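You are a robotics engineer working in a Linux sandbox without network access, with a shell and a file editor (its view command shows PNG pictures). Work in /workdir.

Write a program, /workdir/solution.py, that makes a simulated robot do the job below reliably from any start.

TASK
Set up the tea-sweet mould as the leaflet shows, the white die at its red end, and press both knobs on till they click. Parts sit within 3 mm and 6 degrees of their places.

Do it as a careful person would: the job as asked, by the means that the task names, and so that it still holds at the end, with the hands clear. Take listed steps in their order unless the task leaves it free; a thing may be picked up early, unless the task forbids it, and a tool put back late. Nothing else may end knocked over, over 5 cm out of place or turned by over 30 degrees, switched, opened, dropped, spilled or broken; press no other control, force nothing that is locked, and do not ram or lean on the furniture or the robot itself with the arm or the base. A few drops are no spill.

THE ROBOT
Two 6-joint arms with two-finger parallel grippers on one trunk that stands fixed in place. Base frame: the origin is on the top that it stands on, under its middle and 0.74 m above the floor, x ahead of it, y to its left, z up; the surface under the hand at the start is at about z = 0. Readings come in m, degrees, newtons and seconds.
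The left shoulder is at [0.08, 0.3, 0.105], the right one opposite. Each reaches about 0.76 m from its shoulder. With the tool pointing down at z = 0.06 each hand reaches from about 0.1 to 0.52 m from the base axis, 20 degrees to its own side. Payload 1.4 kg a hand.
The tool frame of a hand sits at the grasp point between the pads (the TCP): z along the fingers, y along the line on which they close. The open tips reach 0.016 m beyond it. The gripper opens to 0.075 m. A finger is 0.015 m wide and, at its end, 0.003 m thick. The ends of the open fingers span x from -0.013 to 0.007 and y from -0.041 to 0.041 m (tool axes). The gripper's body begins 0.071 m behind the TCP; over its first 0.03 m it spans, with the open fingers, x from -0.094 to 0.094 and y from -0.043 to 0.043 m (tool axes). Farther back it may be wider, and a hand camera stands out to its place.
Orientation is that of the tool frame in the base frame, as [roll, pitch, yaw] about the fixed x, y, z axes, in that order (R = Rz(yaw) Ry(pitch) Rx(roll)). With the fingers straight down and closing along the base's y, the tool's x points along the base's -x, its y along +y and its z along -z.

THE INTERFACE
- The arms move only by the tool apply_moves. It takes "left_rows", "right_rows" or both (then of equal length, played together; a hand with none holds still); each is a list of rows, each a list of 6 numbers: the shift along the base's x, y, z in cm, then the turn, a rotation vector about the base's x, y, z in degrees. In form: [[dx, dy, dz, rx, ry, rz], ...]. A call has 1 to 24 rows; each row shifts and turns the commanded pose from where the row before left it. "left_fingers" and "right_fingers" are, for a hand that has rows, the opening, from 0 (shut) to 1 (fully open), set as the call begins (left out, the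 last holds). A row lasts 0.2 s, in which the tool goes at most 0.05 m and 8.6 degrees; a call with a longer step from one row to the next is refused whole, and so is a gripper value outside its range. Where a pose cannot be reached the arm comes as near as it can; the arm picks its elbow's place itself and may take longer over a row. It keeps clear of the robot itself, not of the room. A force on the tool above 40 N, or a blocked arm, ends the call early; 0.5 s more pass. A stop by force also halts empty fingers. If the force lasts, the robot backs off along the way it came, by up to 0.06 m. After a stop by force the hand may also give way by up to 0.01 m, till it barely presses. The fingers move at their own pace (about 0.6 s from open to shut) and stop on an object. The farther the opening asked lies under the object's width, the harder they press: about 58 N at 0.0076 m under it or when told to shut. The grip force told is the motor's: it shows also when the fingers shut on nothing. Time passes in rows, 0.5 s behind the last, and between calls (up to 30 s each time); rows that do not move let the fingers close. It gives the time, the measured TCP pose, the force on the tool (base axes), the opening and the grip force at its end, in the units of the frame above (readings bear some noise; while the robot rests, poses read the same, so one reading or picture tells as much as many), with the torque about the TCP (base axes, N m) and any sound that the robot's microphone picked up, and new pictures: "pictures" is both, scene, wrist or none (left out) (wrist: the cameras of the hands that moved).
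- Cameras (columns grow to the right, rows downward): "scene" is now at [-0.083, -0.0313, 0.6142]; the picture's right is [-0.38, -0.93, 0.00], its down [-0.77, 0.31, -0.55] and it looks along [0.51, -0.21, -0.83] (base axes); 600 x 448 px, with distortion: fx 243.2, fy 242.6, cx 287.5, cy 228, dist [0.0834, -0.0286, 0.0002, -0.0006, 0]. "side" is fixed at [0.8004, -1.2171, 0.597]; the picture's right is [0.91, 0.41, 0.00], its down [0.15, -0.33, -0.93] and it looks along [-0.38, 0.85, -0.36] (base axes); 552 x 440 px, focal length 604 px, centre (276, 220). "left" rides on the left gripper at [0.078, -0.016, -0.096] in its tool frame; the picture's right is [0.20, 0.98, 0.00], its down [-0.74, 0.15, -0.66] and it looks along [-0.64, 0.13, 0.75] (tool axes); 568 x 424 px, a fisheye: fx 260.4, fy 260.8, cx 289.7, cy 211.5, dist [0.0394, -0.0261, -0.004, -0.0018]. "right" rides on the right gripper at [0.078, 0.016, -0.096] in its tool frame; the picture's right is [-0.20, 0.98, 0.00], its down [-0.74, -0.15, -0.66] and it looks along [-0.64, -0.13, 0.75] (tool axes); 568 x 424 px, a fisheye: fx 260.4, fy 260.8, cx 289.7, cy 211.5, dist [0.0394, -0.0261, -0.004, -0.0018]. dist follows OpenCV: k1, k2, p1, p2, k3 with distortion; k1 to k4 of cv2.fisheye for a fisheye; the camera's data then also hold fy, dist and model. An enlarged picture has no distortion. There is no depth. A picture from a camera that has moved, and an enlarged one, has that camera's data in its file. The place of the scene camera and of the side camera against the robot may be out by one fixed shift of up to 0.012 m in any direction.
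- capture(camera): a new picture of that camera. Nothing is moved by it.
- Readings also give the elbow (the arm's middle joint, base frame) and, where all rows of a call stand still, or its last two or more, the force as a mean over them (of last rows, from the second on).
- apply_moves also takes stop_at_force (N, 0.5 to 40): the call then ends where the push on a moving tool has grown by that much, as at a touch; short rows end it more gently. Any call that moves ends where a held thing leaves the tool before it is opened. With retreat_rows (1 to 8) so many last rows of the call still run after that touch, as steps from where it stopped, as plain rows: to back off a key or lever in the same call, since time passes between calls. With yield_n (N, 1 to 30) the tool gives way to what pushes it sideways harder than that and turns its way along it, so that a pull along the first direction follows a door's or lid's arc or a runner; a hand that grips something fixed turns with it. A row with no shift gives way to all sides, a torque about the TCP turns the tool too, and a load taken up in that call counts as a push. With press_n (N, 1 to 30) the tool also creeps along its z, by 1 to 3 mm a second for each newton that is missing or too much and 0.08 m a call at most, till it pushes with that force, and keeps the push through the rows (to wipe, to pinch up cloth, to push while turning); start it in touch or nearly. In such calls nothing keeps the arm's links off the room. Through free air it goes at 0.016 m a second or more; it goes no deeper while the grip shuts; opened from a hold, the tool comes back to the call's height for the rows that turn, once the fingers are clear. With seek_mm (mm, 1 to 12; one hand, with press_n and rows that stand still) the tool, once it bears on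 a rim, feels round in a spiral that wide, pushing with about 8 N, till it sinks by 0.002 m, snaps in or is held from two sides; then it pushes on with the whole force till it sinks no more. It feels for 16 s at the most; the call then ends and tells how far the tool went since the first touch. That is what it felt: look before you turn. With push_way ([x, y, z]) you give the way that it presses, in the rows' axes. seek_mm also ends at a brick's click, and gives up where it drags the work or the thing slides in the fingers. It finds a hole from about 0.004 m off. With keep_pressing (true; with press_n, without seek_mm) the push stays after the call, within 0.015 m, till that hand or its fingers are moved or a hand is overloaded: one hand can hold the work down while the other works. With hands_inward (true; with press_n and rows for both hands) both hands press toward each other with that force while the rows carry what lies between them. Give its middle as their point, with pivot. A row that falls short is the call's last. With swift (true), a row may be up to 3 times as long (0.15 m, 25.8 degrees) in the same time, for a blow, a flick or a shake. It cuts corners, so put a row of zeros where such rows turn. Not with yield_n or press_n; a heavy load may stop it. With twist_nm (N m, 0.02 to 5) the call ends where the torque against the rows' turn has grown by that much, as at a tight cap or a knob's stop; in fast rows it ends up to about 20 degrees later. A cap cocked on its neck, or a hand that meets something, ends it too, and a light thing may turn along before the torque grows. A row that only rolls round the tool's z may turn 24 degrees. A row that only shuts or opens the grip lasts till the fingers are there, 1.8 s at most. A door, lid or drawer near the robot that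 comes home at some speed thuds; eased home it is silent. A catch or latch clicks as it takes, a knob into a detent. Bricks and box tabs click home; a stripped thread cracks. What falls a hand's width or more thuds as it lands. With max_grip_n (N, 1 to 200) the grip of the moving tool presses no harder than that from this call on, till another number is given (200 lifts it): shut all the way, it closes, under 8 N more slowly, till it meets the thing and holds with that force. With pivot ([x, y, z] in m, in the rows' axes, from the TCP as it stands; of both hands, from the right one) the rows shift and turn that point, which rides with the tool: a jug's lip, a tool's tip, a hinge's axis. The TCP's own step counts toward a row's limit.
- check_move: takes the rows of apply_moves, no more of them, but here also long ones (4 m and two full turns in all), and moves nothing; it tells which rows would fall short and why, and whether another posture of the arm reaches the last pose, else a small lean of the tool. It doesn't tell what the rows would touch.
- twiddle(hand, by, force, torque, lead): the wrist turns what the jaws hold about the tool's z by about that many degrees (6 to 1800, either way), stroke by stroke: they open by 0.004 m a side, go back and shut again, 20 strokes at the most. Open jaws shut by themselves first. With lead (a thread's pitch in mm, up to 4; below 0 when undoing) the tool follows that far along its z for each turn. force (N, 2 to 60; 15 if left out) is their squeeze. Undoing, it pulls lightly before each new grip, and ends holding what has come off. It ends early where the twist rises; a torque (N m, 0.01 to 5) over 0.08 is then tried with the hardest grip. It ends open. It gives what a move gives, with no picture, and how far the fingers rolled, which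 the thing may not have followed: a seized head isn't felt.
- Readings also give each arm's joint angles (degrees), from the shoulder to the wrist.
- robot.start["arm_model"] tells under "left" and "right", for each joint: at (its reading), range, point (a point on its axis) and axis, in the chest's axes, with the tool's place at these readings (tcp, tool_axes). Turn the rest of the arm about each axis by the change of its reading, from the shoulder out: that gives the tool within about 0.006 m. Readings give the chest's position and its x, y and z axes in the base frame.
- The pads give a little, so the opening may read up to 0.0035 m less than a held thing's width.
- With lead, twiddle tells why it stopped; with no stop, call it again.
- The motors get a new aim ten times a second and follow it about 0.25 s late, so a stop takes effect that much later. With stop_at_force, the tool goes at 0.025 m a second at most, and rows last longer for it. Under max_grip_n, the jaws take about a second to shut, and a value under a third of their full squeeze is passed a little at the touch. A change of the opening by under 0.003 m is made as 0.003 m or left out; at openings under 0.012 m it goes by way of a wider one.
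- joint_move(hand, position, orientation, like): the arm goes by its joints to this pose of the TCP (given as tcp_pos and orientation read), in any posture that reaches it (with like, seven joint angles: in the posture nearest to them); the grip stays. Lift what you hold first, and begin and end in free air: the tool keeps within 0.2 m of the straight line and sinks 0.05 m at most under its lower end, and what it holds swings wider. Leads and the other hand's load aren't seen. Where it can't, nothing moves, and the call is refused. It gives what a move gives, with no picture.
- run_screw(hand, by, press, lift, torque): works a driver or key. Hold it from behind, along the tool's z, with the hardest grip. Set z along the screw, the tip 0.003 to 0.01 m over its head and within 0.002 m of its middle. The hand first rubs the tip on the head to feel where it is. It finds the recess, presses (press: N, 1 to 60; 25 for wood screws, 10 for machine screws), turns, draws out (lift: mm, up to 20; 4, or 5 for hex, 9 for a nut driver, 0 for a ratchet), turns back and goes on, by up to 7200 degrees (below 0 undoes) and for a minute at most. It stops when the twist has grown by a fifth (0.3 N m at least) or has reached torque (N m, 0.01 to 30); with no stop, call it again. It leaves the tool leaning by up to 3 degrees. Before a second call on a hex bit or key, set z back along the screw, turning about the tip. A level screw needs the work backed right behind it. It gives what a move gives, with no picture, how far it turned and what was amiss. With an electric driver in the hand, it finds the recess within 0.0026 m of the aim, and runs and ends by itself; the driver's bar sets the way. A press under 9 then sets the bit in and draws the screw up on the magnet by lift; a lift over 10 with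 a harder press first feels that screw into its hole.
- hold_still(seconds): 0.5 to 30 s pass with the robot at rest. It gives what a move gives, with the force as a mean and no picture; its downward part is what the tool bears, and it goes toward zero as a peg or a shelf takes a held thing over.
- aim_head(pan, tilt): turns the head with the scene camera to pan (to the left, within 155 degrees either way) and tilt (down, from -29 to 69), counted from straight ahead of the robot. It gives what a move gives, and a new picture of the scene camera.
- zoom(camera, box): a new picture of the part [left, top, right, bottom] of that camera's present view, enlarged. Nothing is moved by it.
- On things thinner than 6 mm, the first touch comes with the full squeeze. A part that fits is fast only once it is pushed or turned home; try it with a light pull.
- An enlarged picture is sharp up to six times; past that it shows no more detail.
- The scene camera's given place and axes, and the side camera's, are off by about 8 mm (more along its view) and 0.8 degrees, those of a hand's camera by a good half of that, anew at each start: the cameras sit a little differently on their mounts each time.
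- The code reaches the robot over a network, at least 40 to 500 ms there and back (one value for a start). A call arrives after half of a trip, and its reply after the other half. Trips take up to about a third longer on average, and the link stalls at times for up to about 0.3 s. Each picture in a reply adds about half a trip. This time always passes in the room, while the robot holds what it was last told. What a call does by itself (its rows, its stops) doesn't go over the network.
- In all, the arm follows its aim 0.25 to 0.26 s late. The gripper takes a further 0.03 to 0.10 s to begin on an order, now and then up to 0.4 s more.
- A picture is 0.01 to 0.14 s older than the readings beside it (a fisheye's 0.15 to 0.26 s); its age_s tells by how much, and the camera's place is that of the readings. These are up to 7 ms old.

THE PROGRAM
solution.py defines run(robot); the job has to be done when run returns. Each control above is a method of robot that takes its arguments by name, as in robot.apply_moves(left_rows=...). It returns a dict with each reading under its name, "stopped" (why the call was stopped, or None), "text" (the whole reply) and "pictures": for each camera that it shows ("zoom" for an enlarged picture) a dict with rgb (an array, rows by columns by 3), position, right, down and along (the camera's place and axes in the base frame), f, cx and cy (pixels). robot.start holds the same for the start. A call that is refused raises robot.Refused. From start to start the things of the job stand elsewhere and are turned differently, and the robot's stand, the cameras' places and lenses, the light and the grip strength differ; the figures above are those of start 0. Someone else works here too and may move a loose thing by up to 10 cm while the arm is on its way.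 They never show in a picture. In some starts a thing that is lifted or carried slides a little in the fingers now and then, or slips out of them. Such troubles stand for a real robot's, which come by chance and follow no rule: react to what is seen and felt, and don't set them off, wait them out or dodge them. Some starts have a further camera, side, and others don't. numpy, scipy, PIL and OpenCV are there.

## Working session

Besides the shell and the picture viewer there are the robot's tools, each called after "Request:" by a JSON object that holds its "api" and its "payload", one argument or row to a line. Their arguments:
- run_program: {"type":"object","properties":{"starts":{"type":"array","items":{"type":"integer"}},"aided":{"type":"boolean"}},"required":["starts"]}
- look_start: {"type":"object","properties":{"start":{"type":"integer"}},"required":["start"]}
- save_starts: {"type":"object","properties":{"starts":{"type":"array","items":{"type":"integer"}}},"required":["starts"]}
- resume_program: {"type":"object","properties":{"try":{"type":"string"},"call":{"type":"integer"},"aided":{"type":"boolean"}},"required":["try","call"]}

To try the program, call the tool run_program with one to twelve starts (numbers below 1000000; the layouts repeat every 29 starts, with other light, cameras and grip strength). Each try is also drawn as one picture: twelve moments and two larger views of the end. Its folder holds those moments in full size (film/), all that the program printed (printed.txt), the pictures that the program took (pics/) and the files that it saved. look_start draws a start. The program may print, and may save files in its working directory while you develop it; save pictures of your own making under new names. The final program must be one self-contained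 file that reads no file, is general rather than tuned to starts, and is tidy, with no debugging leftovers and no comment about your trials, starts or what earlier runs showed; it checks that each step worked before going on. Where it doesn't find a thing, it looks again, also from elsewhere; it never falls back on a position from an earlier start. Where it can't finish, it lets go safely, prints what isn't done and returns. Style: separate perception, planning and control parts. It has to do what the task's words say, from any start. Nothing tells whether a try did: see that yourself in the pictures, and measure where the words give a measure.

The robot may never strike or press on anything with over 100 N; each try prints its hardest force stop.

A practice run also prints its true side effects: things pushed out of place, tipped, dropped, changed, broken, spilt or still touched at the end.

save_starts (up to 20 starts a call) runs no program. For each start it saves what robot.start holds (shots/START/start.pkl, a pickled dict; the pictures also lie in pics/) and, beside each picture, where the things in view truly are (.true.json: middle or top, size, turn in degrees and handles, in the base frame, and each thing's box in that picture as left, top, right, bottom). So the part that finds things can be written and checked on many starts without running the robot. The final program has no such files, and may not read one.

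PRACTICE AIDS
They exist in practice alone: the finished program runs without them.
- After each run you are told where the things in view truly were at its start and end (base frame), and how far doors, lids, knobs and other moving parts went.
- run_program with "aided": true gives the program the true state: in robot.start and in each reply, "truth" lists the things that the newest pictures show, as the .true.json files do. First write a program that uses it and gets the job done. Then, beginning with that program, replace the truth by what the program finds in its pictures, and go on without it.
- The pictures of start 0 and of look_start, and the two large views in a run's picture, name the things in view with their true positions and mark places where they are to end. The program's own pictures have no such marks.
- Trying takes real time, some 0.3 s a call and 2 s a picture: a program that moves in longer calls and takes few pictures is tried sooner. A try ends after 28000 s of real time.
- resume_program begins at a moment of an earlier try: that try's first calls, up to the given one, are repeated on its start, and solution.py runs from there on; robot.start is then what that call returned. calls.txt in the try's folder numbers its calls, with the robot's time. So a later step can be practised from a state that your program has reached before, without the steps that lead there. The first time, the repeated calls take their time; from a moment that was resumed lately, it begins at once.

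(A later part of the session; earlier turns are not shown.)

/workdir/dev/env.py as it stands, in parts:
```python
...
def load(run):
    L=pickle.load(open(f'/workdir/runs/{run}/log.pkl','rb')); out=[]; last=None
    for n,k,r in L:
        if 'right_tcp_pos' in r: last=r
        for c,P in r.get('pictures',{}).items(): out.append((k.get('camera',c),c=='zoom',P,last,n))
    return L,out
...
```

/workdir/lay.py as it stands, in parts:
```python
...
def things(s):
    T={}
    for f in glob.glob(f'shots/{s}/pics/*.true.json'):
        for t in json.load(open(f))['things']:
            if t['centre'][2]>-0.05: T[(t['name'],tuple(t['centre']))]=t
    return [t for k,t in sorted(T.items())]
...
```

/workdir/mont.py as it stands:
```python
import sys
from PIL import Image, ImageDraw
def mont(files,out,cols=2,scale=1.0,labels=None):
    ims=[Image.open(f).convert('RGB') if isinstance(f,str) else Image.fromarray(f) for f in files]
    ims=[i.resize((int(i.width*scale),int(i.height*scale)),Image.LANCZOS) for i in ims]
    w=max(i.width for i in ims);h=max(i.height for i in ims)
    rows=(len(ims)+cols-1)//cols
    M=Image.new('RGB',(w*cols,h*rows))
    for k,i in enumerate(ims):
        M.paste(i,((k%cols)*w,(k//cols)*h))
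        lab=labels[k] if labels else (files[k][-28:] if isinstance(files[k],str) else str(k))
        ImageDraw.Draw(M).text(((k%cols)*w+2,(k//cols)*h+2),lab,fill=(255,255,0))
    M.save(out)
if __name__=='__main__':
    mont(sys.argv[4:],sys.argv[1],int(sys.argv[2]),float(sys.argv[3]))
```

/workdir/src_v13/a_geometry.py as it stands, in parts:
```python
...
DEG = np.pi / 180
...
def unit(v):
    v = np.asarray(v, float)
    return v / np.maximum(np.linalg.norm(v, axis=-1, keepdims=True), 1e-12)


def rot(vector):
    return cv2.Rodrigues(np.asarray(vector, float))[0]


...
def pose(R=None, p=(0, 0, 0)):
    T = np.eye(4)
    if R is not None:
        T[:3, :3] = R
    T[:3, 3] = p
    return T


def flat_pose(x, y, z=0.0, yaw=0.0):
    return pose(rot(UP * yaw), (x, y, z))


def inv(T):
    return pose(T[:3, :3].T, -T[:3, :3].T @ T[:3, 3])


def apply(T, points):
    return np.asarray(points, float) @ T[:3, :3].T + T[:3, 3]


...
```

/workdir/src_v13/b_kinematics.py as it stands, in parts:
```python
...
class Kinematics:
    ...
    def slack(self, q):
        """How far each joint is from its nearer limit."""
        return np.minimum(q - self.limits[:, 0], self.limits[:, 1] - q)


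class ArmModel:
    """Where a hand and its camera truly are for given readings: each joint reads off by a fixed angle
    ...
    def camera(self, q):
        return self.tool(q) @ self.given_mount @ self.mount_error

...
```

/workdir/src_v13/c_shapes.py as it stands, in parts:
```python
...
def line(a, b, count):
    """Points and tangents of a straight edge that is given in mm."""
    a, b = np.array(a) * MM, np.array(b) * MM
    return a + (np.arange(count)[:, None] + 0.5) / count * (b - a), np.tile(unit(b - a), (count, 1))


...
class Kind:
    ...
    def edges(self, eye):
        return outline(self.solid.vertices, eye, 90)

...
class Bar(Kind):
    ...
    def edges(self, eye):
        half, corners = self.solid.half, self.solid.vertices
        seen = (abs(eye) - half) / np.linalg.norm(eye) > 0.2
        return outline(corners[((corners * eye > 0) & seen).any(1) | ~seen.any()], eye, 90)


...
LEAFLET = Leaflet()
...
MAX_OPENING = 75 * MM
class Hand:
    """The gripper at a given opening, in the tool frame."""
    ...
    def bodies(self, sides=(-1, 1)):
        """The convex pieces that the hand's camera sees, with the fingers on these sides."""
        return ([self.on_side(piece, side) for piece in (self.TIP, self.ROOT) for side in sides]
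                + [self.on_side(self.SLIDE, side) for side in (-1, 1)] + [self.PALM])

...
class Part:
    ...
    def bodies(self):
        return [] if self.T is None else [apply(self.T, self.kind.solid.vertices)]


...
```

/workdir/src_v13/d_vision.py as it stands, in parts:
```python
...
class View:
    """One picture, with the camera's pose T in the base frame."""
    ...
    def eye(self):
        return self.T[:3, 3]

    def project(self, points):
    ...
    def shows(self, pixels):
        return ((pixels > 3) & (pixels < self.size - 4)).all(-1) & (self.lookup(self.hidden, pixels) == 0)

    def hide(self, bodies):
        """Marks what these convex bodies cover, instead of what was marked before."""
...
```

```bash
cd /workdir; cat src/b_kinematics.py; sed -n 1,100p src/e_eyes.py; sed -n 1,100p src/g_arm.py
```

```text
# =====================================================================================================
# The arm model
# =====================================================================================================

LEAST_BEND = 16 * DEG       # of the elbow
STEADY_BEND = 34 * DEG      # with a straighter elbow, the hand is not quite where it is read to be


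class Kinematics:
    """One arm: a yaw joint, three parallel pitch joints, a sideways wrist joint and a roll joint."""

    JOINTS = [0, 1, 3, 4, 5, 6]

    def __init__(self, model, chest):
        self.at = np.radians(model["at"])[self.JOINTS]
        self.limits = np.radians(model["range"])[self.JOINTS]
        self.points = apply(chest, np.array(model["point"])[self.JOINTS])
        self.axes = unit(np.array(model["axis"])[self.JOINTS] @ chest[:3, :3].T)
        self.tool = chest @ pose(rot(rotvec(np.array(model["tool_axes"]).T)), model["tcp"])
        self.foot = self.points[0] * (1, 1, 0)
        self.out = unit(np.cross(self.axes[1], UP))
        # The wrist point is where the last two axes cross.
        wrist = self.points[5] + self.axes[5] * ((self.points[4] - self.points[5]) @ self.axes[5])
        self.wrist_in_tool = apply(inv(self.tool), wrist)
        chain = [self._in_plane(p - self.foot, self.out) for p in (*self.points[1:4], wrist)]
        self.shoulder = chain[0]
        self.links = np.diff(chain)
        self.straight = self.at[2] - np.angle(self.links[1] / self.links[0])
        self.limits[2, 0] = self.straight + 12 * DEG

    @staticmethod
    def _in_plane(v, out):
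        """A vector of the arm's plane as a complex number whose angle grows with the pitch joints."""
        return complex(v[2], v @ out)

    def forward(self, q):
        T = np.eye(4)
        for axis, point, turn in zip(self.axes, self.points, q - self.at):
            R = rot(axis * turn)
            T = T @ pose(R, point - R @ point)
        return T @ self.tool

    def inverse(self, T, bend=0.0):
        """The elbow-up joint angles for a tool pose, or for the nearest that leaves the elbow bent by `bend`."""
        wrist = apply(T, self.wrist_in_tool) - self.foot
        out = unit(wrist * (1, 1, 0))
        swing = np.arctan2(np.cross(self.out, out)[2], self.out @ out)
        R = rot(-UP * swing) @ T[:3, :3] @ self.tool[:3, :3].T
        pitch_axis, side_axis, roll_axis = self.axes[3:]
        roll_now = R @ roll_axis
        side = np.arcsin(np.clip(roll_now @ pitch_axis, -1, 1)) - np.arcsin(roll_axis @ pitch_axis)
        side *= np.sign(np.cross(side_axis, roll_axis) @ pitch_axis)
        pitch = np.angle(self._in_plane(roll_now, self.out) / self._in_plane(roll_axis, self.out))
        roll = rotvec(rot(-side_axis * side) @ rot(-pitch_axis * pitch) @ R) @ roll_axis
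        span = self._in_plane(wrist, out) - self.links[2] * np.exp(1j * pitch) - self.shoulder
        upper, fore = abs(self.links[:2])
        span *= min(1, abs(upper + fore * np.exp(1j * bend)) / abs(span))
        cosine = (abs(span) ** 2 + upper ** 2 - fore ** 2) / (2 * upper * abs(span))
        elbow = span / abs(span) * upper * np.exp(-1j * np.arccos(np.clip(cosine, -1, 1)))
        first, second = np.angle(elbow / self.links[0]), np.angle((span - elbow) / self.links[1])
        return wrap(self.at + (swing * self.axes[0][2], first, second - first, pitch - second, side, roll))

    def slack(self, q):
        """How far each joint is from its nearer limit."""
        return np.minimum(q - self.limits[:, 0], self.limits[:, 1] - q)


class ArmModel:
    """Where a hand and its camera truly are for given readings: each joint reads off by a fixed angle
    and droops under the arm's weight, and the arm and its camera sit a little off their given places."""

    def __init__(self, start, hand):
        self.hand = hand
        self.kinematics = Kinematics(start["arm_model"][hand], pose(np.array(start["chest axes"]).T, start["chest position"]))
        self.given_mount = inv(self.read_pose(start)) @ camera_pose(start["pictures"][hand])
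        self.offsets = np.zeros(6)
        self.mount_error = np.eye(4)
        self.stand = np.eye(4)

    def read_pose(self, reply):
        return pose(from_euler(reply[self.hand + "_orientation"]), reply[self.hand + "_tcp_pos"])

    @property
    def foot(self):
        return apply(self.stand, self.kinematics.foot) * (1, 1, 0)

    def errors(self, q):
        upper_arm, hand = np.sin(q[1]), np.sin(q[1:4].sum())
        return self.offsets + np.radians((0, 0.6 * upper_arm + 0.13 * hand, 0.13 * hand, 0.7 * hand, 0.7 * np.cos(q[4]), 0))

    def tool(self, q):
        return self.stand @ self.kinematics.forward(q + self.errors(q))

    def camera(self, q):
        return self.tool(q) @ self.given_mount @ self.mount_error

    def joints(self, T, bend=0.0):
        q = self.kinematics.inverse(inv(self.stand) @ T, bend)
        return q - self.errors(q - self.offsets)

    def nearest_joints(self, T, bend=LEAST_BEND):
        return np.clip(self.joints(T, bend), *(self.kinematics.limits + (DEG, -DEG)).T)

    def bend(self, q):
        return q[2] - self.kinematics.straight
# =====================================================================================================
# Perception: calibrating the arms, and finding and measuring the parts
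# =====================================================================================================

@dataclass
class Sighting:
    """A fitted shape as a camera saw it, for the calibration."""
    q: np.ndarray
    T: np.ndarray
    weights: np.ndarray

    @classmethod
    def of(cls, q, view, fit, shift_noise, turn_noise):
        axes = np.kron(np.eye(2), fit.T[:3, :3])
        spread = np.linalg.inv(axes.T @ fit.information @ axes + np.eye(6)) + np.diag(spreads(shift_noise, turn_noise) ** 2)
        return cls(q, inv(view.T) @ fit.T, np.linalg.cholesky(np.linalg.inv(spread)).T)

    def miss(self, T):
        return self.weights @ untwist(inv(self.T) @ T)


def spreads(mm, degrees):
    return np.r_[np.ones(3) * mm * MM, np.ones(3) * degrees * DEG]


MOUNT_SPREAD = spreads((3, 3, 5), 0.45)
SCENE_SPREAD = spreads((9, 9, 12), 0.8)
STAND_SPREAD = spreads((9, 5, 4), (0.5, 1.0, 0.4))
JOINT_SPREAD = np.radians((0.6, 0.5, 0.6, 3, 1.5, 3.5))
ON_TABLE = spreads((20, 20, 0.4), (0.4, 0.4, 12))       # how freely a resting part is fitted
ON_MOULD = spreads((20, 20, 5), (0.7, 0.7, 12))
IN_GROOVE = spreads((4, 0.6, 0.3), (0.3, 0.2, 0.5))
FAR_REACHES = (10, 7, 5, 3, 2, 1.2, 0.8, 0.8)


def calibrate(model, moulds, fingers, guess, guess_spread):
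    """Sets the model's errors so that they explain the sightings. Gives the mould's pose."""
    foot = pose(p=model.kinematics.foot)

    def adopt(x):
        model.offsets, model.mount_error = x[:6] * JOINT_SPREAD, twist(x[6:12] * MOUNT_SPREAD)
        model.stand = foot @ twist(x[12:18] * STAND_SPREAD) @ inv(foot)
        along, across, yaw = x[18:] * guess_spread
        return guess @ flat_pose(along, across, 0, yaw)

    def misses(x):
        mould = adopt(x)
        tool = inv(model.given_mount @ model.mount_error)
        return np.concatenate([x] + [seen.miss(inv(model.camera(seen.q)) @ mould) for seen in moulds]
                              + [seen.miss(tool) for seen in fingers])

    start = least_squares(misses, np.zeros(21), xtol=1e-4).x
    return adopt(least_squares(misses, start, loss="soft_l1", f_scale=2, xtol=1e-4).x)


@dataclass
class Find:
    score: float
    T: np.ndarray


def groundings(kind, view, T):
    """The pose moved along the line of sight until the part stands on the table and in a tray, the likelier first."""
    beside = apply(T, kind.probes(apply(inv(T), view.eye))[1])
    pixels = view.project(beside)
    weights = np.exp(-beside[:, 2] / (10 * MM)) * view.shows(pixels)
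    on_table = view.has_table_hue(pixels) @ weights > 0.35 * weights.sum()
    floors = [0.0] if kind is BOARD else [0.0, TRAY_FLOOR] if on_table else [TRAY_FLOOR, 0.0]
    ray = (T[:3, 3] - view.eye) / (T[2, 3] - view.eye[2])
    return [pose(T[:3, :3], view.eye + ray * (floor + kind.depth(T) - view.eye[2])) for floor in floors]


def rated(kind, views, T, spread):
    fit = (fit_plank if kind is BOARD else fit_pose)(kind, views, T, spread)
    colour = max(colour_match(kind, view, fit.T)[0] for view in views)
    return Find(np.sqrt(colour * fit.matched / max(fit.shown, 50)), fit.T)


def distinct(finds, kind):
    """The best of each group of finds that lie in one place, best first."""
    kept = []
    for find in sorted(finds, key=lambda find: -find.score):
        if all(kind.solid.distance(apply(inv(other.T) @ find.T, kind.skin * 0.6)).min() > 0 for other in kept):
            kept.append(find)
    return kept


def best_fit(shape, views, starts, spread, prior, axes=None, reaches=FAR_REACHES):
    return max((fit_pose(shape, views, start, spread, prior, axes, reaches) for start in starts), key=lambda fit: fit.quality)


def fit_plank(plank, views, guess, spread, axes=None, starts=None):
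    """Fits the mould or the board. Their holes repeat, so a poor fit is tried again one hole further."""
    fit = best_fit(plank, views, starts or [guess], spread, guess, axes)
    if fit.good(100, 0.93):
        return fit
    return best_fit(plank, views, [fit.T @ flat_pose(x * MM, 0) for x in (0, -42, -21, 21, 42)], spread, guess, axes)


def fit_leaflet(view, starts):
# =====================================================================================================
# Control: one arm
# =====================================================================================================

class Arm:
    """Moves one arm to true poses, and keeps its readings. A move that is stopped raises a Mishap."""

    ROWS = 24
    SHAKE = np.radians((0.8, 1.1, -1.0, 0.8, 0.9, 0.9))
    STIFFNESS = np.array((80, 80, 80, 10, 10, 10))      # N m per radian

    def __init__(self, robot, hand):
        self.robot, self.hand = robot, hand
        self.model = ArmModel(robot.start, hand)
        self.take(robot.start)
        self.command = self.model.read_pose(robot.start)
        self.adrift = True          # the robot's aim may differ from `command`
        self.bias = np.zeros(6)     # what the joints sag
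        self.load = None
        self.snapped = False        # whether the load was heard to snap on, and not to pop off since

    def take(self, reply):
        self.reply = reply
        self.q = self.model.kinematics.inverse(self.model.read_pose(reply))
        self.opening = reply[self.hand + "_gripper_width"]

    @property
    def tool(self):
        return self.model.tool(self.q)

    @property
    def held(self):
        return self.tool @ inv(self.load.hold)

    def grips(self, kind, askew=12 * MM):
        return -4.2 * MM < self.opening - kind.width < 1.8 * MM + askew and self.reply[self.hand + "_gripper_force"] > 10

    def accept(self, reply):
        self.take(reply)
        heard = str(reply.get("heard"))
        self.snapped = heard.rfind("snap") > heard.rfind("pop") or self.snapped and "pop" not in heard
        dbg_reply(self, reply) #DBG
        self.adrift |= "out of reach" in reply["text"]
        if reply["stopped"]:
            self.command, self.adrift = self.model.read_pose(reply), True
            raise Mishap(f"the {self.hand} arm was stopped: {reply['stopped']}")

    def call(self, rows, **options):
        self.accept(self.robot.apply_moves(**{self.hand + "_rows": np.asarray(rows, float).tolist()}, **options))

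    def swing(self, q):
        """Lets the robot find its own way to a posture, in free air. Tells whether it found one."""
        T = self.model.kinematics.forward(q)
        try:
            reply = self.robot.joint_move(hand=self.hand, position=T[:3, 3].tolist(), orientation=to_euler(T).tolist(),
                                          like=np.degrees(np.insert(q, 2, 0)).tolist())
        except self.robot.Refused:
            return False
        self.command, self.adrift = T, False
        self.accept(reply)
        return True

    def realign(self):
        """Makes the robot's aim agree with `command` again. Where the robot refuses that, it is left for later."""
        if self.adrift:
            self.swing(self.model.kinematics.inverse(self.command))

    def play(self, postures):
        """Commands one posture per row; a step that is too long for a row gets several."""
        poses, rows = [self.command, *map(self.model.kinematics.forward, postures)], []
        for A, B in zip(poses, poses[1:]):
            shift, turn = (B - A)[:3, 3] * 100, np.degrees(rotvec(B @ inv(A)))
            count = int(max(np.linalg.norm(shift) / 4.5, np.linalg.norm(turn) / 8)) + 1
            rows += [np.r_[shift, turn] / count] * count
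        self.command = poses[-1]
        for i in range(0, len(rows), self.ROWS):
            self.call(rows[i:i + self.ROWS])

    def follow(self, path, pace=0.028):
        """Goes along a path of postures, at most `pace` metres a row. It slows down at the end, as the arm would swing on."""
        path = np.array(between([self.model.kinematics.inverse(self.command), *(q + self.bias for q in path)], 3 * DEG))
        poses = [self.model.kinematics.forward(q) for q in path]
        lengths = [max(gap(a, b), angle_between(a, b) * 0.25, 1e-9) for a, b in zip(poses, poses[1:])]
        run = np.r_[0, np.cumsum(lengths)]
        speeds = np.r_[0.5, np.ones(max(int(np.ceil(run[-1] / pace - 1.9)), 0)), 0.7, 0.45, 0.2, 0.05]
        marks = np.cumsum(speeds) / speeds.sum() * run[-1]
        self.play([*np.stack([np.interp(marks, run, joint) for joint in path.T], -1), path[-1], path[-1]])

    def straight(self, T, pace=0.012):
        """Goes to a true tool pose in a straight line."""
        start = self.tool
        turn, shift = rotvec(T @ inv(start)), T[:3, 3] - start[:3, 3]
        shares = np.linspace(0, 1, int(np.linalg.norm(shift) / 0.01) + 2)[1:]
        self.follow([self.model.nearest_joints(pose(rot(turn * s) @ start[:3, :3], start[:3, 3] + shift * s))
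                     for s in shares], pace)

    def plumb(self, T, height, step=1.3 * MM, linger=4, shake=(0.8, 0.5)):
        """Goes along the vertical through the tool pose T to this height above it, and gives the height reached.

        The joints are shaken a little on the way, which frees them from their friction.
```

```bash
cd /workdir; sed -n 212,224p src/e_eyes.py; grep -n "def elbow_room" -A16 src/f_planner.py; grep -n "class World" -A75 src/c_shapes.py; grep -n "class Hand" -A50 src/c_shapes.py | head -70; grep -n "class Leaflet" -A32 src/c_shapes.py;  grep -n "class Mast" -A22 src/c_shapes.py
```

```text
        return fit_leaflet(view, [T for _, T in search(LEAFLET, view, self.on_table, 0.0)[:5]]) if near is None else near

    def hiding_places(self, kind):
        """Places to search for a part: where it was glimpsed, and all over the table, the most cluttered first."""
        grid = np.array(list(itertools.product(np.arange(0.1, 0.9, 0.12), np.arange(-0.76, 0.8, 0.12), [0.0])))
        grid, tried = grid[self.on_table(grid)], []
        for place in sorted(grid, key=lambda place: (np.linalg.norm(self.bare - place, axis=1) < 0.08).sum()):
            for T in self.glimpses.pop(kind, ()):
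                if all(gap(T, other) > 0.04 for other in tried):
                    tried.append(T)
                    yield T[:3, 3] * (1, 1, 0)
            yield place

13:def elbow_room(model, q):
14-    """What is left of the room that the robot keeps between a hand and the foot and upper arm of its own arm."""
15-    if q[2] < 115 * DEG:
16-        return np.inf
17-    arm = model.kinematics
18-    T = shifted(arm.forward(q), -arm.foot)
19-    out = unit(apply(T, arm.wrist_in_tool) * (1, 1, 0))
20-    upper = out * np.sin(q[1]) + UP * np.cos(q[1])
21-    camera = apply(T @ model.given_mount, (0, 0, -16 * MM)) - out * arm.shoulder.imag - UP * arm.shoulder.real
22-    points = apply(T, JAWS)
23-    return min(min(ARM_FOOT.distance(points).min(), ARM_PLATE.distance(points).min()) - 18 * MM,
24-               np.linalg.norm(camera - upper * max(camera @ upper, 0)) - 62 * MM)
25-
26-
27-def hand_attitude(heading, tilt=0.0, lean=0.0):
28-    """The hand points down and its camera looks towards `heading`; `tilt` lifts the fingers that way."""
29-    return rot(UP * heading) @ rot(X * lean) @ rot(Y * (np.pi - tilt))
362:class World:
363-    """What is known of the table."""
364-
365-    def __init__(self, steps):
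366-        self.mould = self.leaflet = None
367-        self.mast = np.eye(4)
368-        self.parts = [Part(step.kind) for step in steps]
369-
370-    def move_mould(self, T):
371-        self.mould = levelled(T)
372-        for part in self.parts:
373-            if part.seat is not None:
374-                part.T = self.mould @ part.seat
375-
376-    def settle(self, part, seat):
377-        part.seat, part.T = seat, self.mould @ seat
378-
379-    def fulfils(self, step):
380-        return any(gap(part.seat, step.seat) < 20 * MM for part in self.seated(step.kind))
381-
382-    def assembly(self):
383-        """The mould with all that sits in it, in the mould's frame."""
384-        return Group([(MOULD, np.eye(4))] + [(PEG, flat_pose(at * MM, 0)) for at in PEGS]
385-                     + [(part.kind, part.seat) for part in self.parts if part.seat is not None])
386-
387-    def floors(self):
388-        """The heights of the table, the mould and, once it is on, the board."""
389-        return [0.0, MOULD_TOP * MM] + [part.T[2, 3] + BOARD.top * MM for part in self.seated(BOARD)]
390-
391-    def floor_at(self, points):
392-        x, y = abs(apply(inv(self.mould), points).T[:2] / MM)
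393-        level = sum((x < plank.x) & (y < plank.y) for plank in (MOULD, BOARD)[:len(self.floors()) - 1])
394-        return np.array(self.floors())[level]
395-
396-    def cuts_mould(self, kind, T):
397-        """Whether a part at T would reach well deeper into the mould than its sockets go."""
398-        x, y, z = apply(inv(self.mould) @ T, kind.skin).T / MM
399-        return ((abs(x) < MOULD.x - 8) & (abs(y) < MOULD.y - 8) & (z < MOULD_TOP - SOCKET_DEPTH - 6)).any()
400-
401-    def seated(self, kind):
402-        return [part for part in self.parts if part.seat is not None and part.kind is kind]
403-
404-    def loose(self, kind=None):
405-        return [part for part in self.parts if part.seat is None and kind in (None, part.kind)]
279:class Hand:
280-    """The gripper at a given opening, in the tool frame."""
281-
282-    solid_colour = False
283-    PAD = 10 * MM       # how far beyond the tool's origin a part is gripped
284-    TIP = np.array([(7, 0, 16), (-5.5, 0, 16), (7, 2.6, 16), (-5.5, 2.6, 16),
285-                    (7, 0, -12), (7, 7, -12), (-29, 0, -12), (-29, 7, -12)]) * MM
286-    ROOT = np.array([(7, 0, -12), (7, 7, -12), (-29, 0, -12), (-29, 7, -12), (-54, 1, -39), (-54, 19, -39),
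287-                     (7, 2, -52), (7, 25, -52), (-54, 2, -52), (-54, 25, -52)]) * MM
288-    SLIDE = Box((102, 28, 19), (-43, 14, -61.5)).vertices
289-    PALM = Box((102, 96, 26), (-43, 0, -76)).vertices
290-    MOTOR = Cylinder((32, -188), (32, -88)).vertices - X * 44.5 * MM
291-    CAMERA = Box((30, 56, 30), (91, 0, -108)).vertices
292-    BRACKET = Box((90, 40, 24), (35, 0, -116)).vertices
293-    RIDGES = (((6.1, 2.2, 14), (6.1, 6.3, -9)), ((6.3, 7.5, -14), (6.4, 15.8, -34)),
294-              ((-5.5, -0.6, 14), (-27.2, 0.1, -10)), ((-30.5, 0.4, -14), (-46.9, 1.6, -32)))
295-    FINGER_SKIN = np.vstack([skin(TIP, 4 * MM), skin(ROOT, 7 * MM), skin(SLIDE, 16 * MM)])
296-    BODY_SKIN = np.vstack([skin(body, 16 * MM) for body in (PALM, MOTOR, CAMERA, BRACKET)])
297-
298-    def __init__(self, opening):
299-        self.opening = opening
300-
301-    def on_side(self, points, side):
302-        return (points + Y * self.opening / 2) * (1, side, 1)
303-
304-    def bodies(self, sides=(-1, 1)):
305-        """The convex pieces that the hand's camera sees, with the fingers on these sides."""
306-        return ([self.on_side(piece, side) for piece in (self.TIP, self.ROOT) for side in sides]
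307-                + [self.on_side(self.SLIDE, side) for side in (-1, 1)] + [self.PALM])
308-
309-    def skin(self):
310-        return np.vstack([self.on_side(self.FINGER_SKIN, side) for side in (-1, 1)] + [self.BODY_SKIN])
311-
312-    def edges(self, eye):
313-        points, tangents = joined(line(a, b, 11) for a, b in self.RIDGES)
314-        return np.vstack([self.on_side(points, side) for side in (-1, 1)]), np.vstack([tangents * (1, -1, 1), tangents])
315-
316-
317-# =====================================================================================================
318-# The steps of the job, and what is known of the table
319-# =====================================================================================================
320-
321-@dataclass
322-class Step:
323-    kind: Kind
324-    seat: np.ndarray    # the part's final pose in the mould's frame
325-    entry: float        # how far above its seat it first meets its hole or peg
326-    title: str
327-
328-
329-def leaflet_steps():
206:class Leaflet(Kind):
207-    """The leaflet on its stand. Its origin is the middle of its lower edge, and it leans towards +y."""
208-
209-    FACE = np.array([(-210, 0, 1), (210, 0, 1), (210, 149, 264), (-210, 149, 264)])
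210-
211-    def __init__(self):
212-        super().__init__("leaflet", "white", Hull([*self.FACE, (-210, 193, 0), (210, 193, 0)]))
213-
214-    def edges(self, eye):
215-        return outline(self.FACE * MM, eye, 120)
216-
217-    def probes(self, eye):
218-        middle = self.FACE.mean(0) * MM
219-        rim = self.edges(eye)[0][::2] - middle
220-        return middle + np.vstack([rim * 0.92, rim[::3] * 0.5]), middle + rim * 1.08
221-
222-
223-class Mast(Kind):
224-    """The foot of the mast that bears the robot's head. It is known by the dark square block on it."""
225-
226-    solid_colour = False
227-    POLE = Hull(np.vstack([circle((x, 0, z), radius, 12)[0] / MM
228-                           for x, z, radius in ((0, 110, 32), (0, 80, 32), (-160, 550, 20))]))
229-
230-    def __init__(self):
231-        super().__init__("mast", None, Cylinder((50, 0), (50, 80)))
232-
233-    def edges(self, eye):
234-        return joined([line((34, -27, 80), (34, 27, 80), 20)] + [line((-27, y, 80), (27, y, 80), 20) for y in (-34, 34)])
235-
236-
237-MAST = Mast()
238-MOULD = Mould()
223:class Mast(Kind):
224-    """The foot of the mast that bears the robot's head. It is known by the dark square block on it."""
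225-
226-    solid_colour = False
227-    POLE = Hull(np.vstack([circle((x, 0, z), radius, 12)[0] / MM
228-                           for x, z, radius in ((0, 110, 32), (0, 80, 32), (-160, 550, 20))]))
229-
230-    def __init__(self):
231-        super().__init__("mast", None, Cylinder((50, 0), (50, 80)))
232-
233-    def edges(self, eye):
234-        return joined([line((34, -27, 80), (34, 27, 80), 20)] + [line((-27, y, 80), (27, y, 80), 20) for y in (-34, 34)])
235-
236-
237-MAST = Mast()
238-MOULD = Mould()
239-LEAFLET = Leaflet()
240-PEG = Kind("peg", "brass", Cylinder((6, MOULD_TOP), (6, PEG_TOP - 3), (4, PEG_TOP)))
241-BOARD = Plank("board", "light wood", Box((356, 54, 20)), [(at, 15.2) for at in SOCKETS] + [(at, 6.5) for at in PEGS])
242-STICK = Bar("stick", "rosewood", Box((120, 16, 22)), (np.eye(3), ON_SIDE))
243-KNOB = Kind("knob", "rosewood", Cylinder((13, -13), (13, 8.5), (10.85, 11.3), (9.15, 13)), (np.eye(3), ON_SIDE))
244-DIES = [Die(colour) for colour in DIE_ORDER]
245-
```

```bash
cd /workdir; cat lay.py | head -30; cat > dev/q35.py <<'E'
"""Postures from which a hand's camera sees most of the table."""
exec(open('/workdir/dev/env.py').read())
from lay import things
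st=pickle.load(open('shots/390/start.pkl','rb')); m=ArmModel(st,'right'); print(np.degrees(m.kinematics.limits).round().T)
P=st['pictures']['right']; v=View(P,np.eye(4))
tool=inv(m.given_mount); v.hide([apply(tool,b) for b in Hand(MAX_OPENING).bodies((-1,1))]); cv2.imwrite('v/hid.png',v.hidden*255)
import json
pts=[];leaf=[]
for s in range(29):
    T={}
    for f in glob.glob(f'shots/{s}/pics/*.true.json'):
        j=json.load(open(f)); j=j if isinstance(j,list) else j.get('things',j)
        for t in j: T[(t['name'],*t['centre'])]=t
    for t in T.values():
        if any(k in t['name'] for k in('flower die','rest stick','wooden knob','six-hole','mould base')): pts.append(t['centre'])
        if 'leaflet' in t['name']: leaf+= [t['centre']]
pts=np.array(pts); print(len(pts),pts.min(0),pts.max(0),len(leaf))
grid=np.stack(np.meshgrid(np.arange(.1,.85,.04),np.arange(-.6,.3,.04),0.),-1).reshape(-1,3)
res=[]
for q0,q1,q2,q3,q4,q5 in itertools.product(range(-30,70,15),(-45,-30,-15,0),(30,45,60,75,90),(45,65,85),(60,75,90,105,120),(-90,-60,-30,0,30,60,90)):
    q=np.radians([q0,q1,q2,q3,q4,q5])
    if m.kinematics.slack(q).min()<4*DEG: continue
    C=m.camera(q)
    if C[2,3]<.35: continue
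    Ci=inv(C); f=lambda p:v.shows(v.project(apply(Ci,p))).mean()
    res.append((f(pts),f(grid),C[2,3],m.tool(q)[:3,3],np.degrees(q)))
res.sort(key=lambda r:-r[0]-r[1])
for r in res[:25]: print(*[np.round(x,2) for x in r])
E
python dev/q35.py
```

```text
import json,glob,pickle,numpy as np,sys
def things(s):
    T={}
    for f in glob.glob(f'shots/{s}/pics/*.true.json'):
        for t in json.load(open(f))['things']:
            if t['centre'][2]>-0.05: T[(t['name'],tuple(t['centre']))]=t
    return [t for k,t in sorted(T.items())]
if __name__=='__main__':
  for s in sys.argv[1:]:
    st=pickle.load(open(f'shots/{s}/start.pkl','rb'))
    print('---',s,len(st['pictures']),st['head pan, tilt'],st['right_tcp_pos'][:2])
    sh={'sweet mould base':'BASE','six-hole board':'board','rest stick':'st','wooden knob':'kn','tea-sweet mould leaflet':'leaf'}
    print('; '.join(f"{sh.get(t['name'],t['name'].replace(' flower die',''))} {t['centre'][0]:.2f},{t['centre'][1]:.2f}"+(f" {t['yaw']:.0f}" if 'die' not in t['name'] and 'knob' not in t['name'] else '')+(f" tilt{t['tilt']}" if t['tilt'] else '') for t in things(s) if 'tray' not in t['name']))
[[-148.  -88.   26.  -88.    2. -118.]
 [ 173.  118.  175.   88.  178.  118.]]
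348 [ 0.08 -0.56  0.01] [0.81 0.26 0.04] 19
0.84 0.68 0.48 [ 0.29 -0.07  0.4 ] [ 30. -15.  75.  65.  75.  90.]
0.79 0.73 0.42 [ 0.12 -0.13  0.41] [ 45. -45.  90.  65.  75.  60.]
0.8 0.71 0.44 [ 0.22 -0.08  0.37] [ 45. -30.  90.  65.  90.  90.]
0.76 0.75 0.41 [ 0.12 -0.13  0.4 ] [ 60. -45.  90.  65.  90.  60.]
0.81 0.68 0.5 [ 0.31 -0.11  0.42] [ 15. -15.  75.  65.  60.  90.]
0.84 0.64 0.53 [ 0.13 -0.17  0.51] [ 60. -45.  75.  65. 105.  90.]
0.78 0.7 0.44 [ 0.13 -0.13  0.42] [ 30. -45.  90.  65.  60.  60.]
0.84 0.63 0.54 [ 0.13 -0.17  0.51] [ 45. -45.  75.  65.  90.  90.]
0.8 0.67 0.47 [ 0.16 -0.14  0.42] [ 45. -45.  90.  65.  90.  90.]
0.85 0.62 0.54 [ 0.13 -0.16  0.51] [ 30. -45.  75.  65.  75.  90.]
0.82 0.65 0.46 [ 0.26 -0.04  0.39] [ 45. -15.  75.  65.  90.  90.]
0.86 0.61 0.54 [ 0.12 -0.16  0.51] [ 15. -45.  75.  65.  60.  90.]
0.78 0.69 0.48 [ 0.17 -0.14  0.43] [ 30. -45.  90.  65.  75.  90.]
0.7 0.76 0.48 [ 0.29 -0.18  0.39] [  0. -30.  90.  65.  60.  90.]
0.78 0.67 0.39 [ 0.15 -0.06  0.35] [ 60. -30.  90.  65.  90.  60.]
0.84 0.61 0.53 [ 0.21 -0.11  0.47] [ 30. -30.  75.  65.  75.  90.]
0.84 0.61 0.54 [ 0.22 -0.13  0.48] [ 15. -30.  75.  65.  60.  90.]
0.82 0.62 0.45 [ 0.23 -0.01  0.39] [ 60. -15.  75.  65. 105.  90.]
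0.85 0.59 0.47 [ 0.12 -0.12  0.42] [ 60. -45.  90.  65.  90.  90.]
0.72 0.73 0.46 [ 0.24 -0.1   0.38] [ 30. -30.  90.  65.  75.  90.]
0.86 0.58 0.47 [0.31 0.01 0.4 ] [45.  0. 60. 65. 90. 90.]
0.8 0.63 0.46 [ 0.16 -0.13  0.42] [ 60. -45.  90.  65. 105.  90.]
0.84 0.6 0.51 [ 0.2  -0.1   0.46] [ 45. -30.  75.  65.  90.  90.]
0.73 0.69 0.44 [ 0.17 -0.15  0.42] [ 15. -45.  90.  65.  60.  60.]
0.81 0.61 0.5 [ 0.18 -0.08  0.46] [ 60. -30.  75.  65. 105.  90.]
```

```bash
cd /workdir; cat > dev/q35.py <<'E'
"""Postures from which a hand's camera sees most of the table."""
exec(open('/workdir/dev/env.py').read())
from lay import things
st=pickle.load(open('shots/390/start.pkl','rb')); m=ArmModel(st,'right'); K=m.kinematics
v=View(st['pictures']['right'],np.eye(4))
tool=inv(m.given_mount); v.hide([apply(tool,b) for b in Hand(MAX_OPENING).bodies((-1,1))])
v.hidden=cv2.dilate(np.pad(v.hidden[1:-1,1:-1],1,constant_values=1),np.ones((21,21)))
pts=[];leaf=[];mould=[]
for s in range(29):
    for t in things(s):
        if any(k in t['name'] for k in('flower die','rest stick','wooden knob','six-hole')): pts.append(t['centre'])
        T=flat_pose(*t['centre'][:2],0,np.radians(t['yaw']))
        if 'leaflet' in t['name']:
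            if T[0,1]<0: T=T@flat_pose(0,0,0,np.pi)
            leaf.append(apply(T@flat_pose(0,-.09),LEAFLET.edges(np.array([0,-1,.5]))[0][::6]))
        if 'mould base' in t['name']: mould.append(apply(T,line((-190,0,28),(190,0,28),12)[0]))
pts=np.array(pts); leaf=np.array(leaf); mould=np.array(mould)
grid=np.stack(np.meshgrid(np.arange(.05,.85,.04),np.arange(-.7,.4,.04),0.),-1).reshape(-1,3)
def links(q):
    T=np.eye(4); P=[]
    for axis,point,turn in zip(K.axes,K.points,q-K.at):
        P.append(apply(T,point)); R=rot(axis*turn); T=T@pose(R,point-R@point)
    return np.vstack([np.linspace(K.foot,P[1],3),np.linspace(P[1],P[2],6),np.linspace(P[2],P[3],6)])
res=[]
for q0,q1,q2,q3,q4,q5 in itertools.product(range(-45,80,15),(-45,-30,-15),(60,75,90,105),(65,80),(60,75,90,105,120),(-90,-60,-30,0,30,60,90)):
    q=np.radians([q0,q1,q2,q3,q4,q5]); C=m.camera(q)
    if C[2,3]<.33 or m.tool(q)[0,3]>.33 or m.tool(q)[2,3]<.3: continue
    Ci=inv(C); L=links(q)-C[:3,3]; d=np.linalg.norm(L,axis=1); cosr=np.cos(np.arcsin(np.minimum(.05/d,1)))
    def f(p):
        r=unit(p-C[:3,3]); return v.shows(v.project(apply(Ci,p)))&((r@(L/d[:,None]).T)<cosr).all(-1)
    res.append((np.degrees(q),C[2,3],f(pts),f(grid),f(mould).mean(1),f(leaf).mean(1),m.tool(q)[:3,3]))
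print(len(res))
sc=[(r[4]>.9).mean()+np.minimum(r[5]/.9,1).mean()+.5*r[2].mean() for r in res]
for i in np.argsort(sc)[::-1][:8]: r=res[i]; print(r[0],round(r[1],2),r[2].mean().round(2),r[3].mean().round(2),r[4].min(),r[4].mean().round(2),r[5].min(),r[5].mean().round(2),r[6])
G=np.array([np.r_[r[2],r[3]] for r in res])
for i in np.argsort(sc)[::-1][:3]:
    cov=G[i].copy(); print('first',res[i][0])
    for k in range(3):
        j=(G|cov).sum(1).argmax(); cov|=G[j]; r=res[j]; print('   ',r[0],round(r[1],2),cov[:len(pts)].mean().round(3),cov[len(pts):].mean().round(3),r[4].mean().round(2),r[5].mean().round(2),r[6])
pickle.dump(res,open('/tmp/perch.pkl','wb'))
# pans of one posture
from collections import defaultdict
D=defaultdict(dict)
for i,r in enumerate(res): D[tuple(r[0][1:].round())][round(r[0][0])]=i
out=[]
for k,d in D.items():
    for c in itertools.combinations(d,3):
        I=[d[a] for a in c]; cov=G[I].any(0); out.append((cov[:len(pts)].mean()+cov[len(pts):].mean()+.5*max(sc[i] for i in I),k,c,cov[:len(pts)].mean(),cov[len(pts):].mean(),[round(sc[i],2) for i in I]))
for o in sorted(out,key=lambda o:-o[0])[:8]: print([np.round(x,2) for x in o])
E
python dev/q35.py
```

```text
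4716
[ 75. -45.  75.  80. 120.  90.] 0.48 0.75 0.5 1.0 1.0 0.75 0.85 [ 0.14 -0.19  0.45]
[ 15. -45.  75.  80.  60.  60.] 0.46 0.79 0.54 1.0 1.0 0.7 0.81 [ 0.11 -0.17  0.44]
[ 60. -30.  60.  80. 105.  90.] 0.53 0.79 0.49 0.9166666666666666 0.99 0.7 0.79 [ 0.15 -0.14  0.49]
[ 75. -30.  60.  80. 120.  90.] 0.52 0.81 0.51 1.0 1.0 0.7 0.78 [ 0.15 -0.14  0.49]
[ 15. -30.  75.  80.  60.  60.] 0.47 0.74 0.47 0.9166666666666666 0.98 0.7 0.81 [ 0.19 -0.15  0.42]
[ 75. -15.  60.  80. 120.  90.] 0.47 0.78 0.5 1.0 1.0 0.7 0.79 [ 0.17 -0.04  0.44]
[ 75. -45.  90.  80. 105.  60.] 0.37 0.81 0.66 0.9166666666666666 1.0 0.7 0.77 [ 0.1  -0.16  0.35]
[ 75. -30.  75.  80. 120.  90.] 0.45 0.65 0.5 1.0 1.0 0.75 0.84 [ 0.16 -0.11  0.41]
first [ 75. -45.  75.  80. 120.  90.]
    [-15. -30.  90.  80. 105. -90.] 0.41 0.915 0.809 0.14 0.3 [ 0.24 -0.44  0.34]
    [ 30. -45.  75.  80.  60.  90.] 0.52 1.0 0.927 0.44 0.51 [ 0.07 -0.15  0.46]
    [-45. -30.  75.  80. 105.  90.] 0.46 1.0 0.989 0.0 0.0 [ 0.21 -0.45  0.41]
first [ 15. -45.  75.  80.  60.  60.]
    [-15. -30.  90.  80. 105. -90.] 0.41 0.915 0.8 0.14 0.3 [ 0.24 -0.44  0.34]
    [ 30. -45.  75.  80.  60.  90.] 0.52 1.0 0.921 0.44 0.51 [ 0.07 -0.15  0.46]
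    [-45. -30.  75.  80. 105.  90.] 0.46 1.0 0.989 0.0 0.0 [ 0.21 -0.45  0.41]
first [ 60. -30.  60.  80. 105.  90.]
    [-15. -30.  90.  80. 105. -90.] 0.41 0.991 0.836 0.14 0.3 [ 0.24 -0.44  0.34]
    [ 60. -30.  90.  80.  75.  60.] 0.39 1.0 0.927 0.65 0.24 [ 0.09 -0.09  0.32]
    [-45. -30.  75.  80. 105.  90.] 0.46 1.0 0.989 0.0 0.0 [ 0.21 -0.45  0.41]
[3.08, array([-45.,  75.,  80.,  60.,  60.]), array([-45,  15,  60]), 0.99, 0.94, array([0.42, 2.28, 0.92])]
[3.06, array([-45.,  75.,  80.,  60.,  60.]), array([-30,  15,  60]), 0.99, 0.93, array([0.63, 2.28, 0.92])]
[3.05, array([-45.,  75.,  80.,  60.,  60.]), array([-30,  15,  45]), 0.99, 0.93, array([0.63, 2.28, 1.74])]
[3.05, array([-45.,  75.,  80.,  60.,  60.]), array([-45,  15,  45]), 0.98, 0.93, array([0.42, 2.28, 1.74])]
[3.05, array([-45.,  90.,  80.,  90.,  60.]), array([ 0, 45, 75]), 1.0, 0.95, array([0.67, 2.21, 1.88])]
[3.05, array([-45.,  75.,  80.,  60.,  60.]), array([-45,  15,  75]), 0.98, 0.93, array([0.42, 2.28, 0.38])]
[3.05, array([-45.,  75.,  80.,  60.,  60.]), array([-30,  15,  75]), 0.98, 0.92, array([0.63, 2.28, 0.38])]
[3.05, array([-45.,  60.,  80.,  90.,  90.]), array([-30,  30,  75]), 0.99, 0.96, array([0.32, 2.18, 1.31])]
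```

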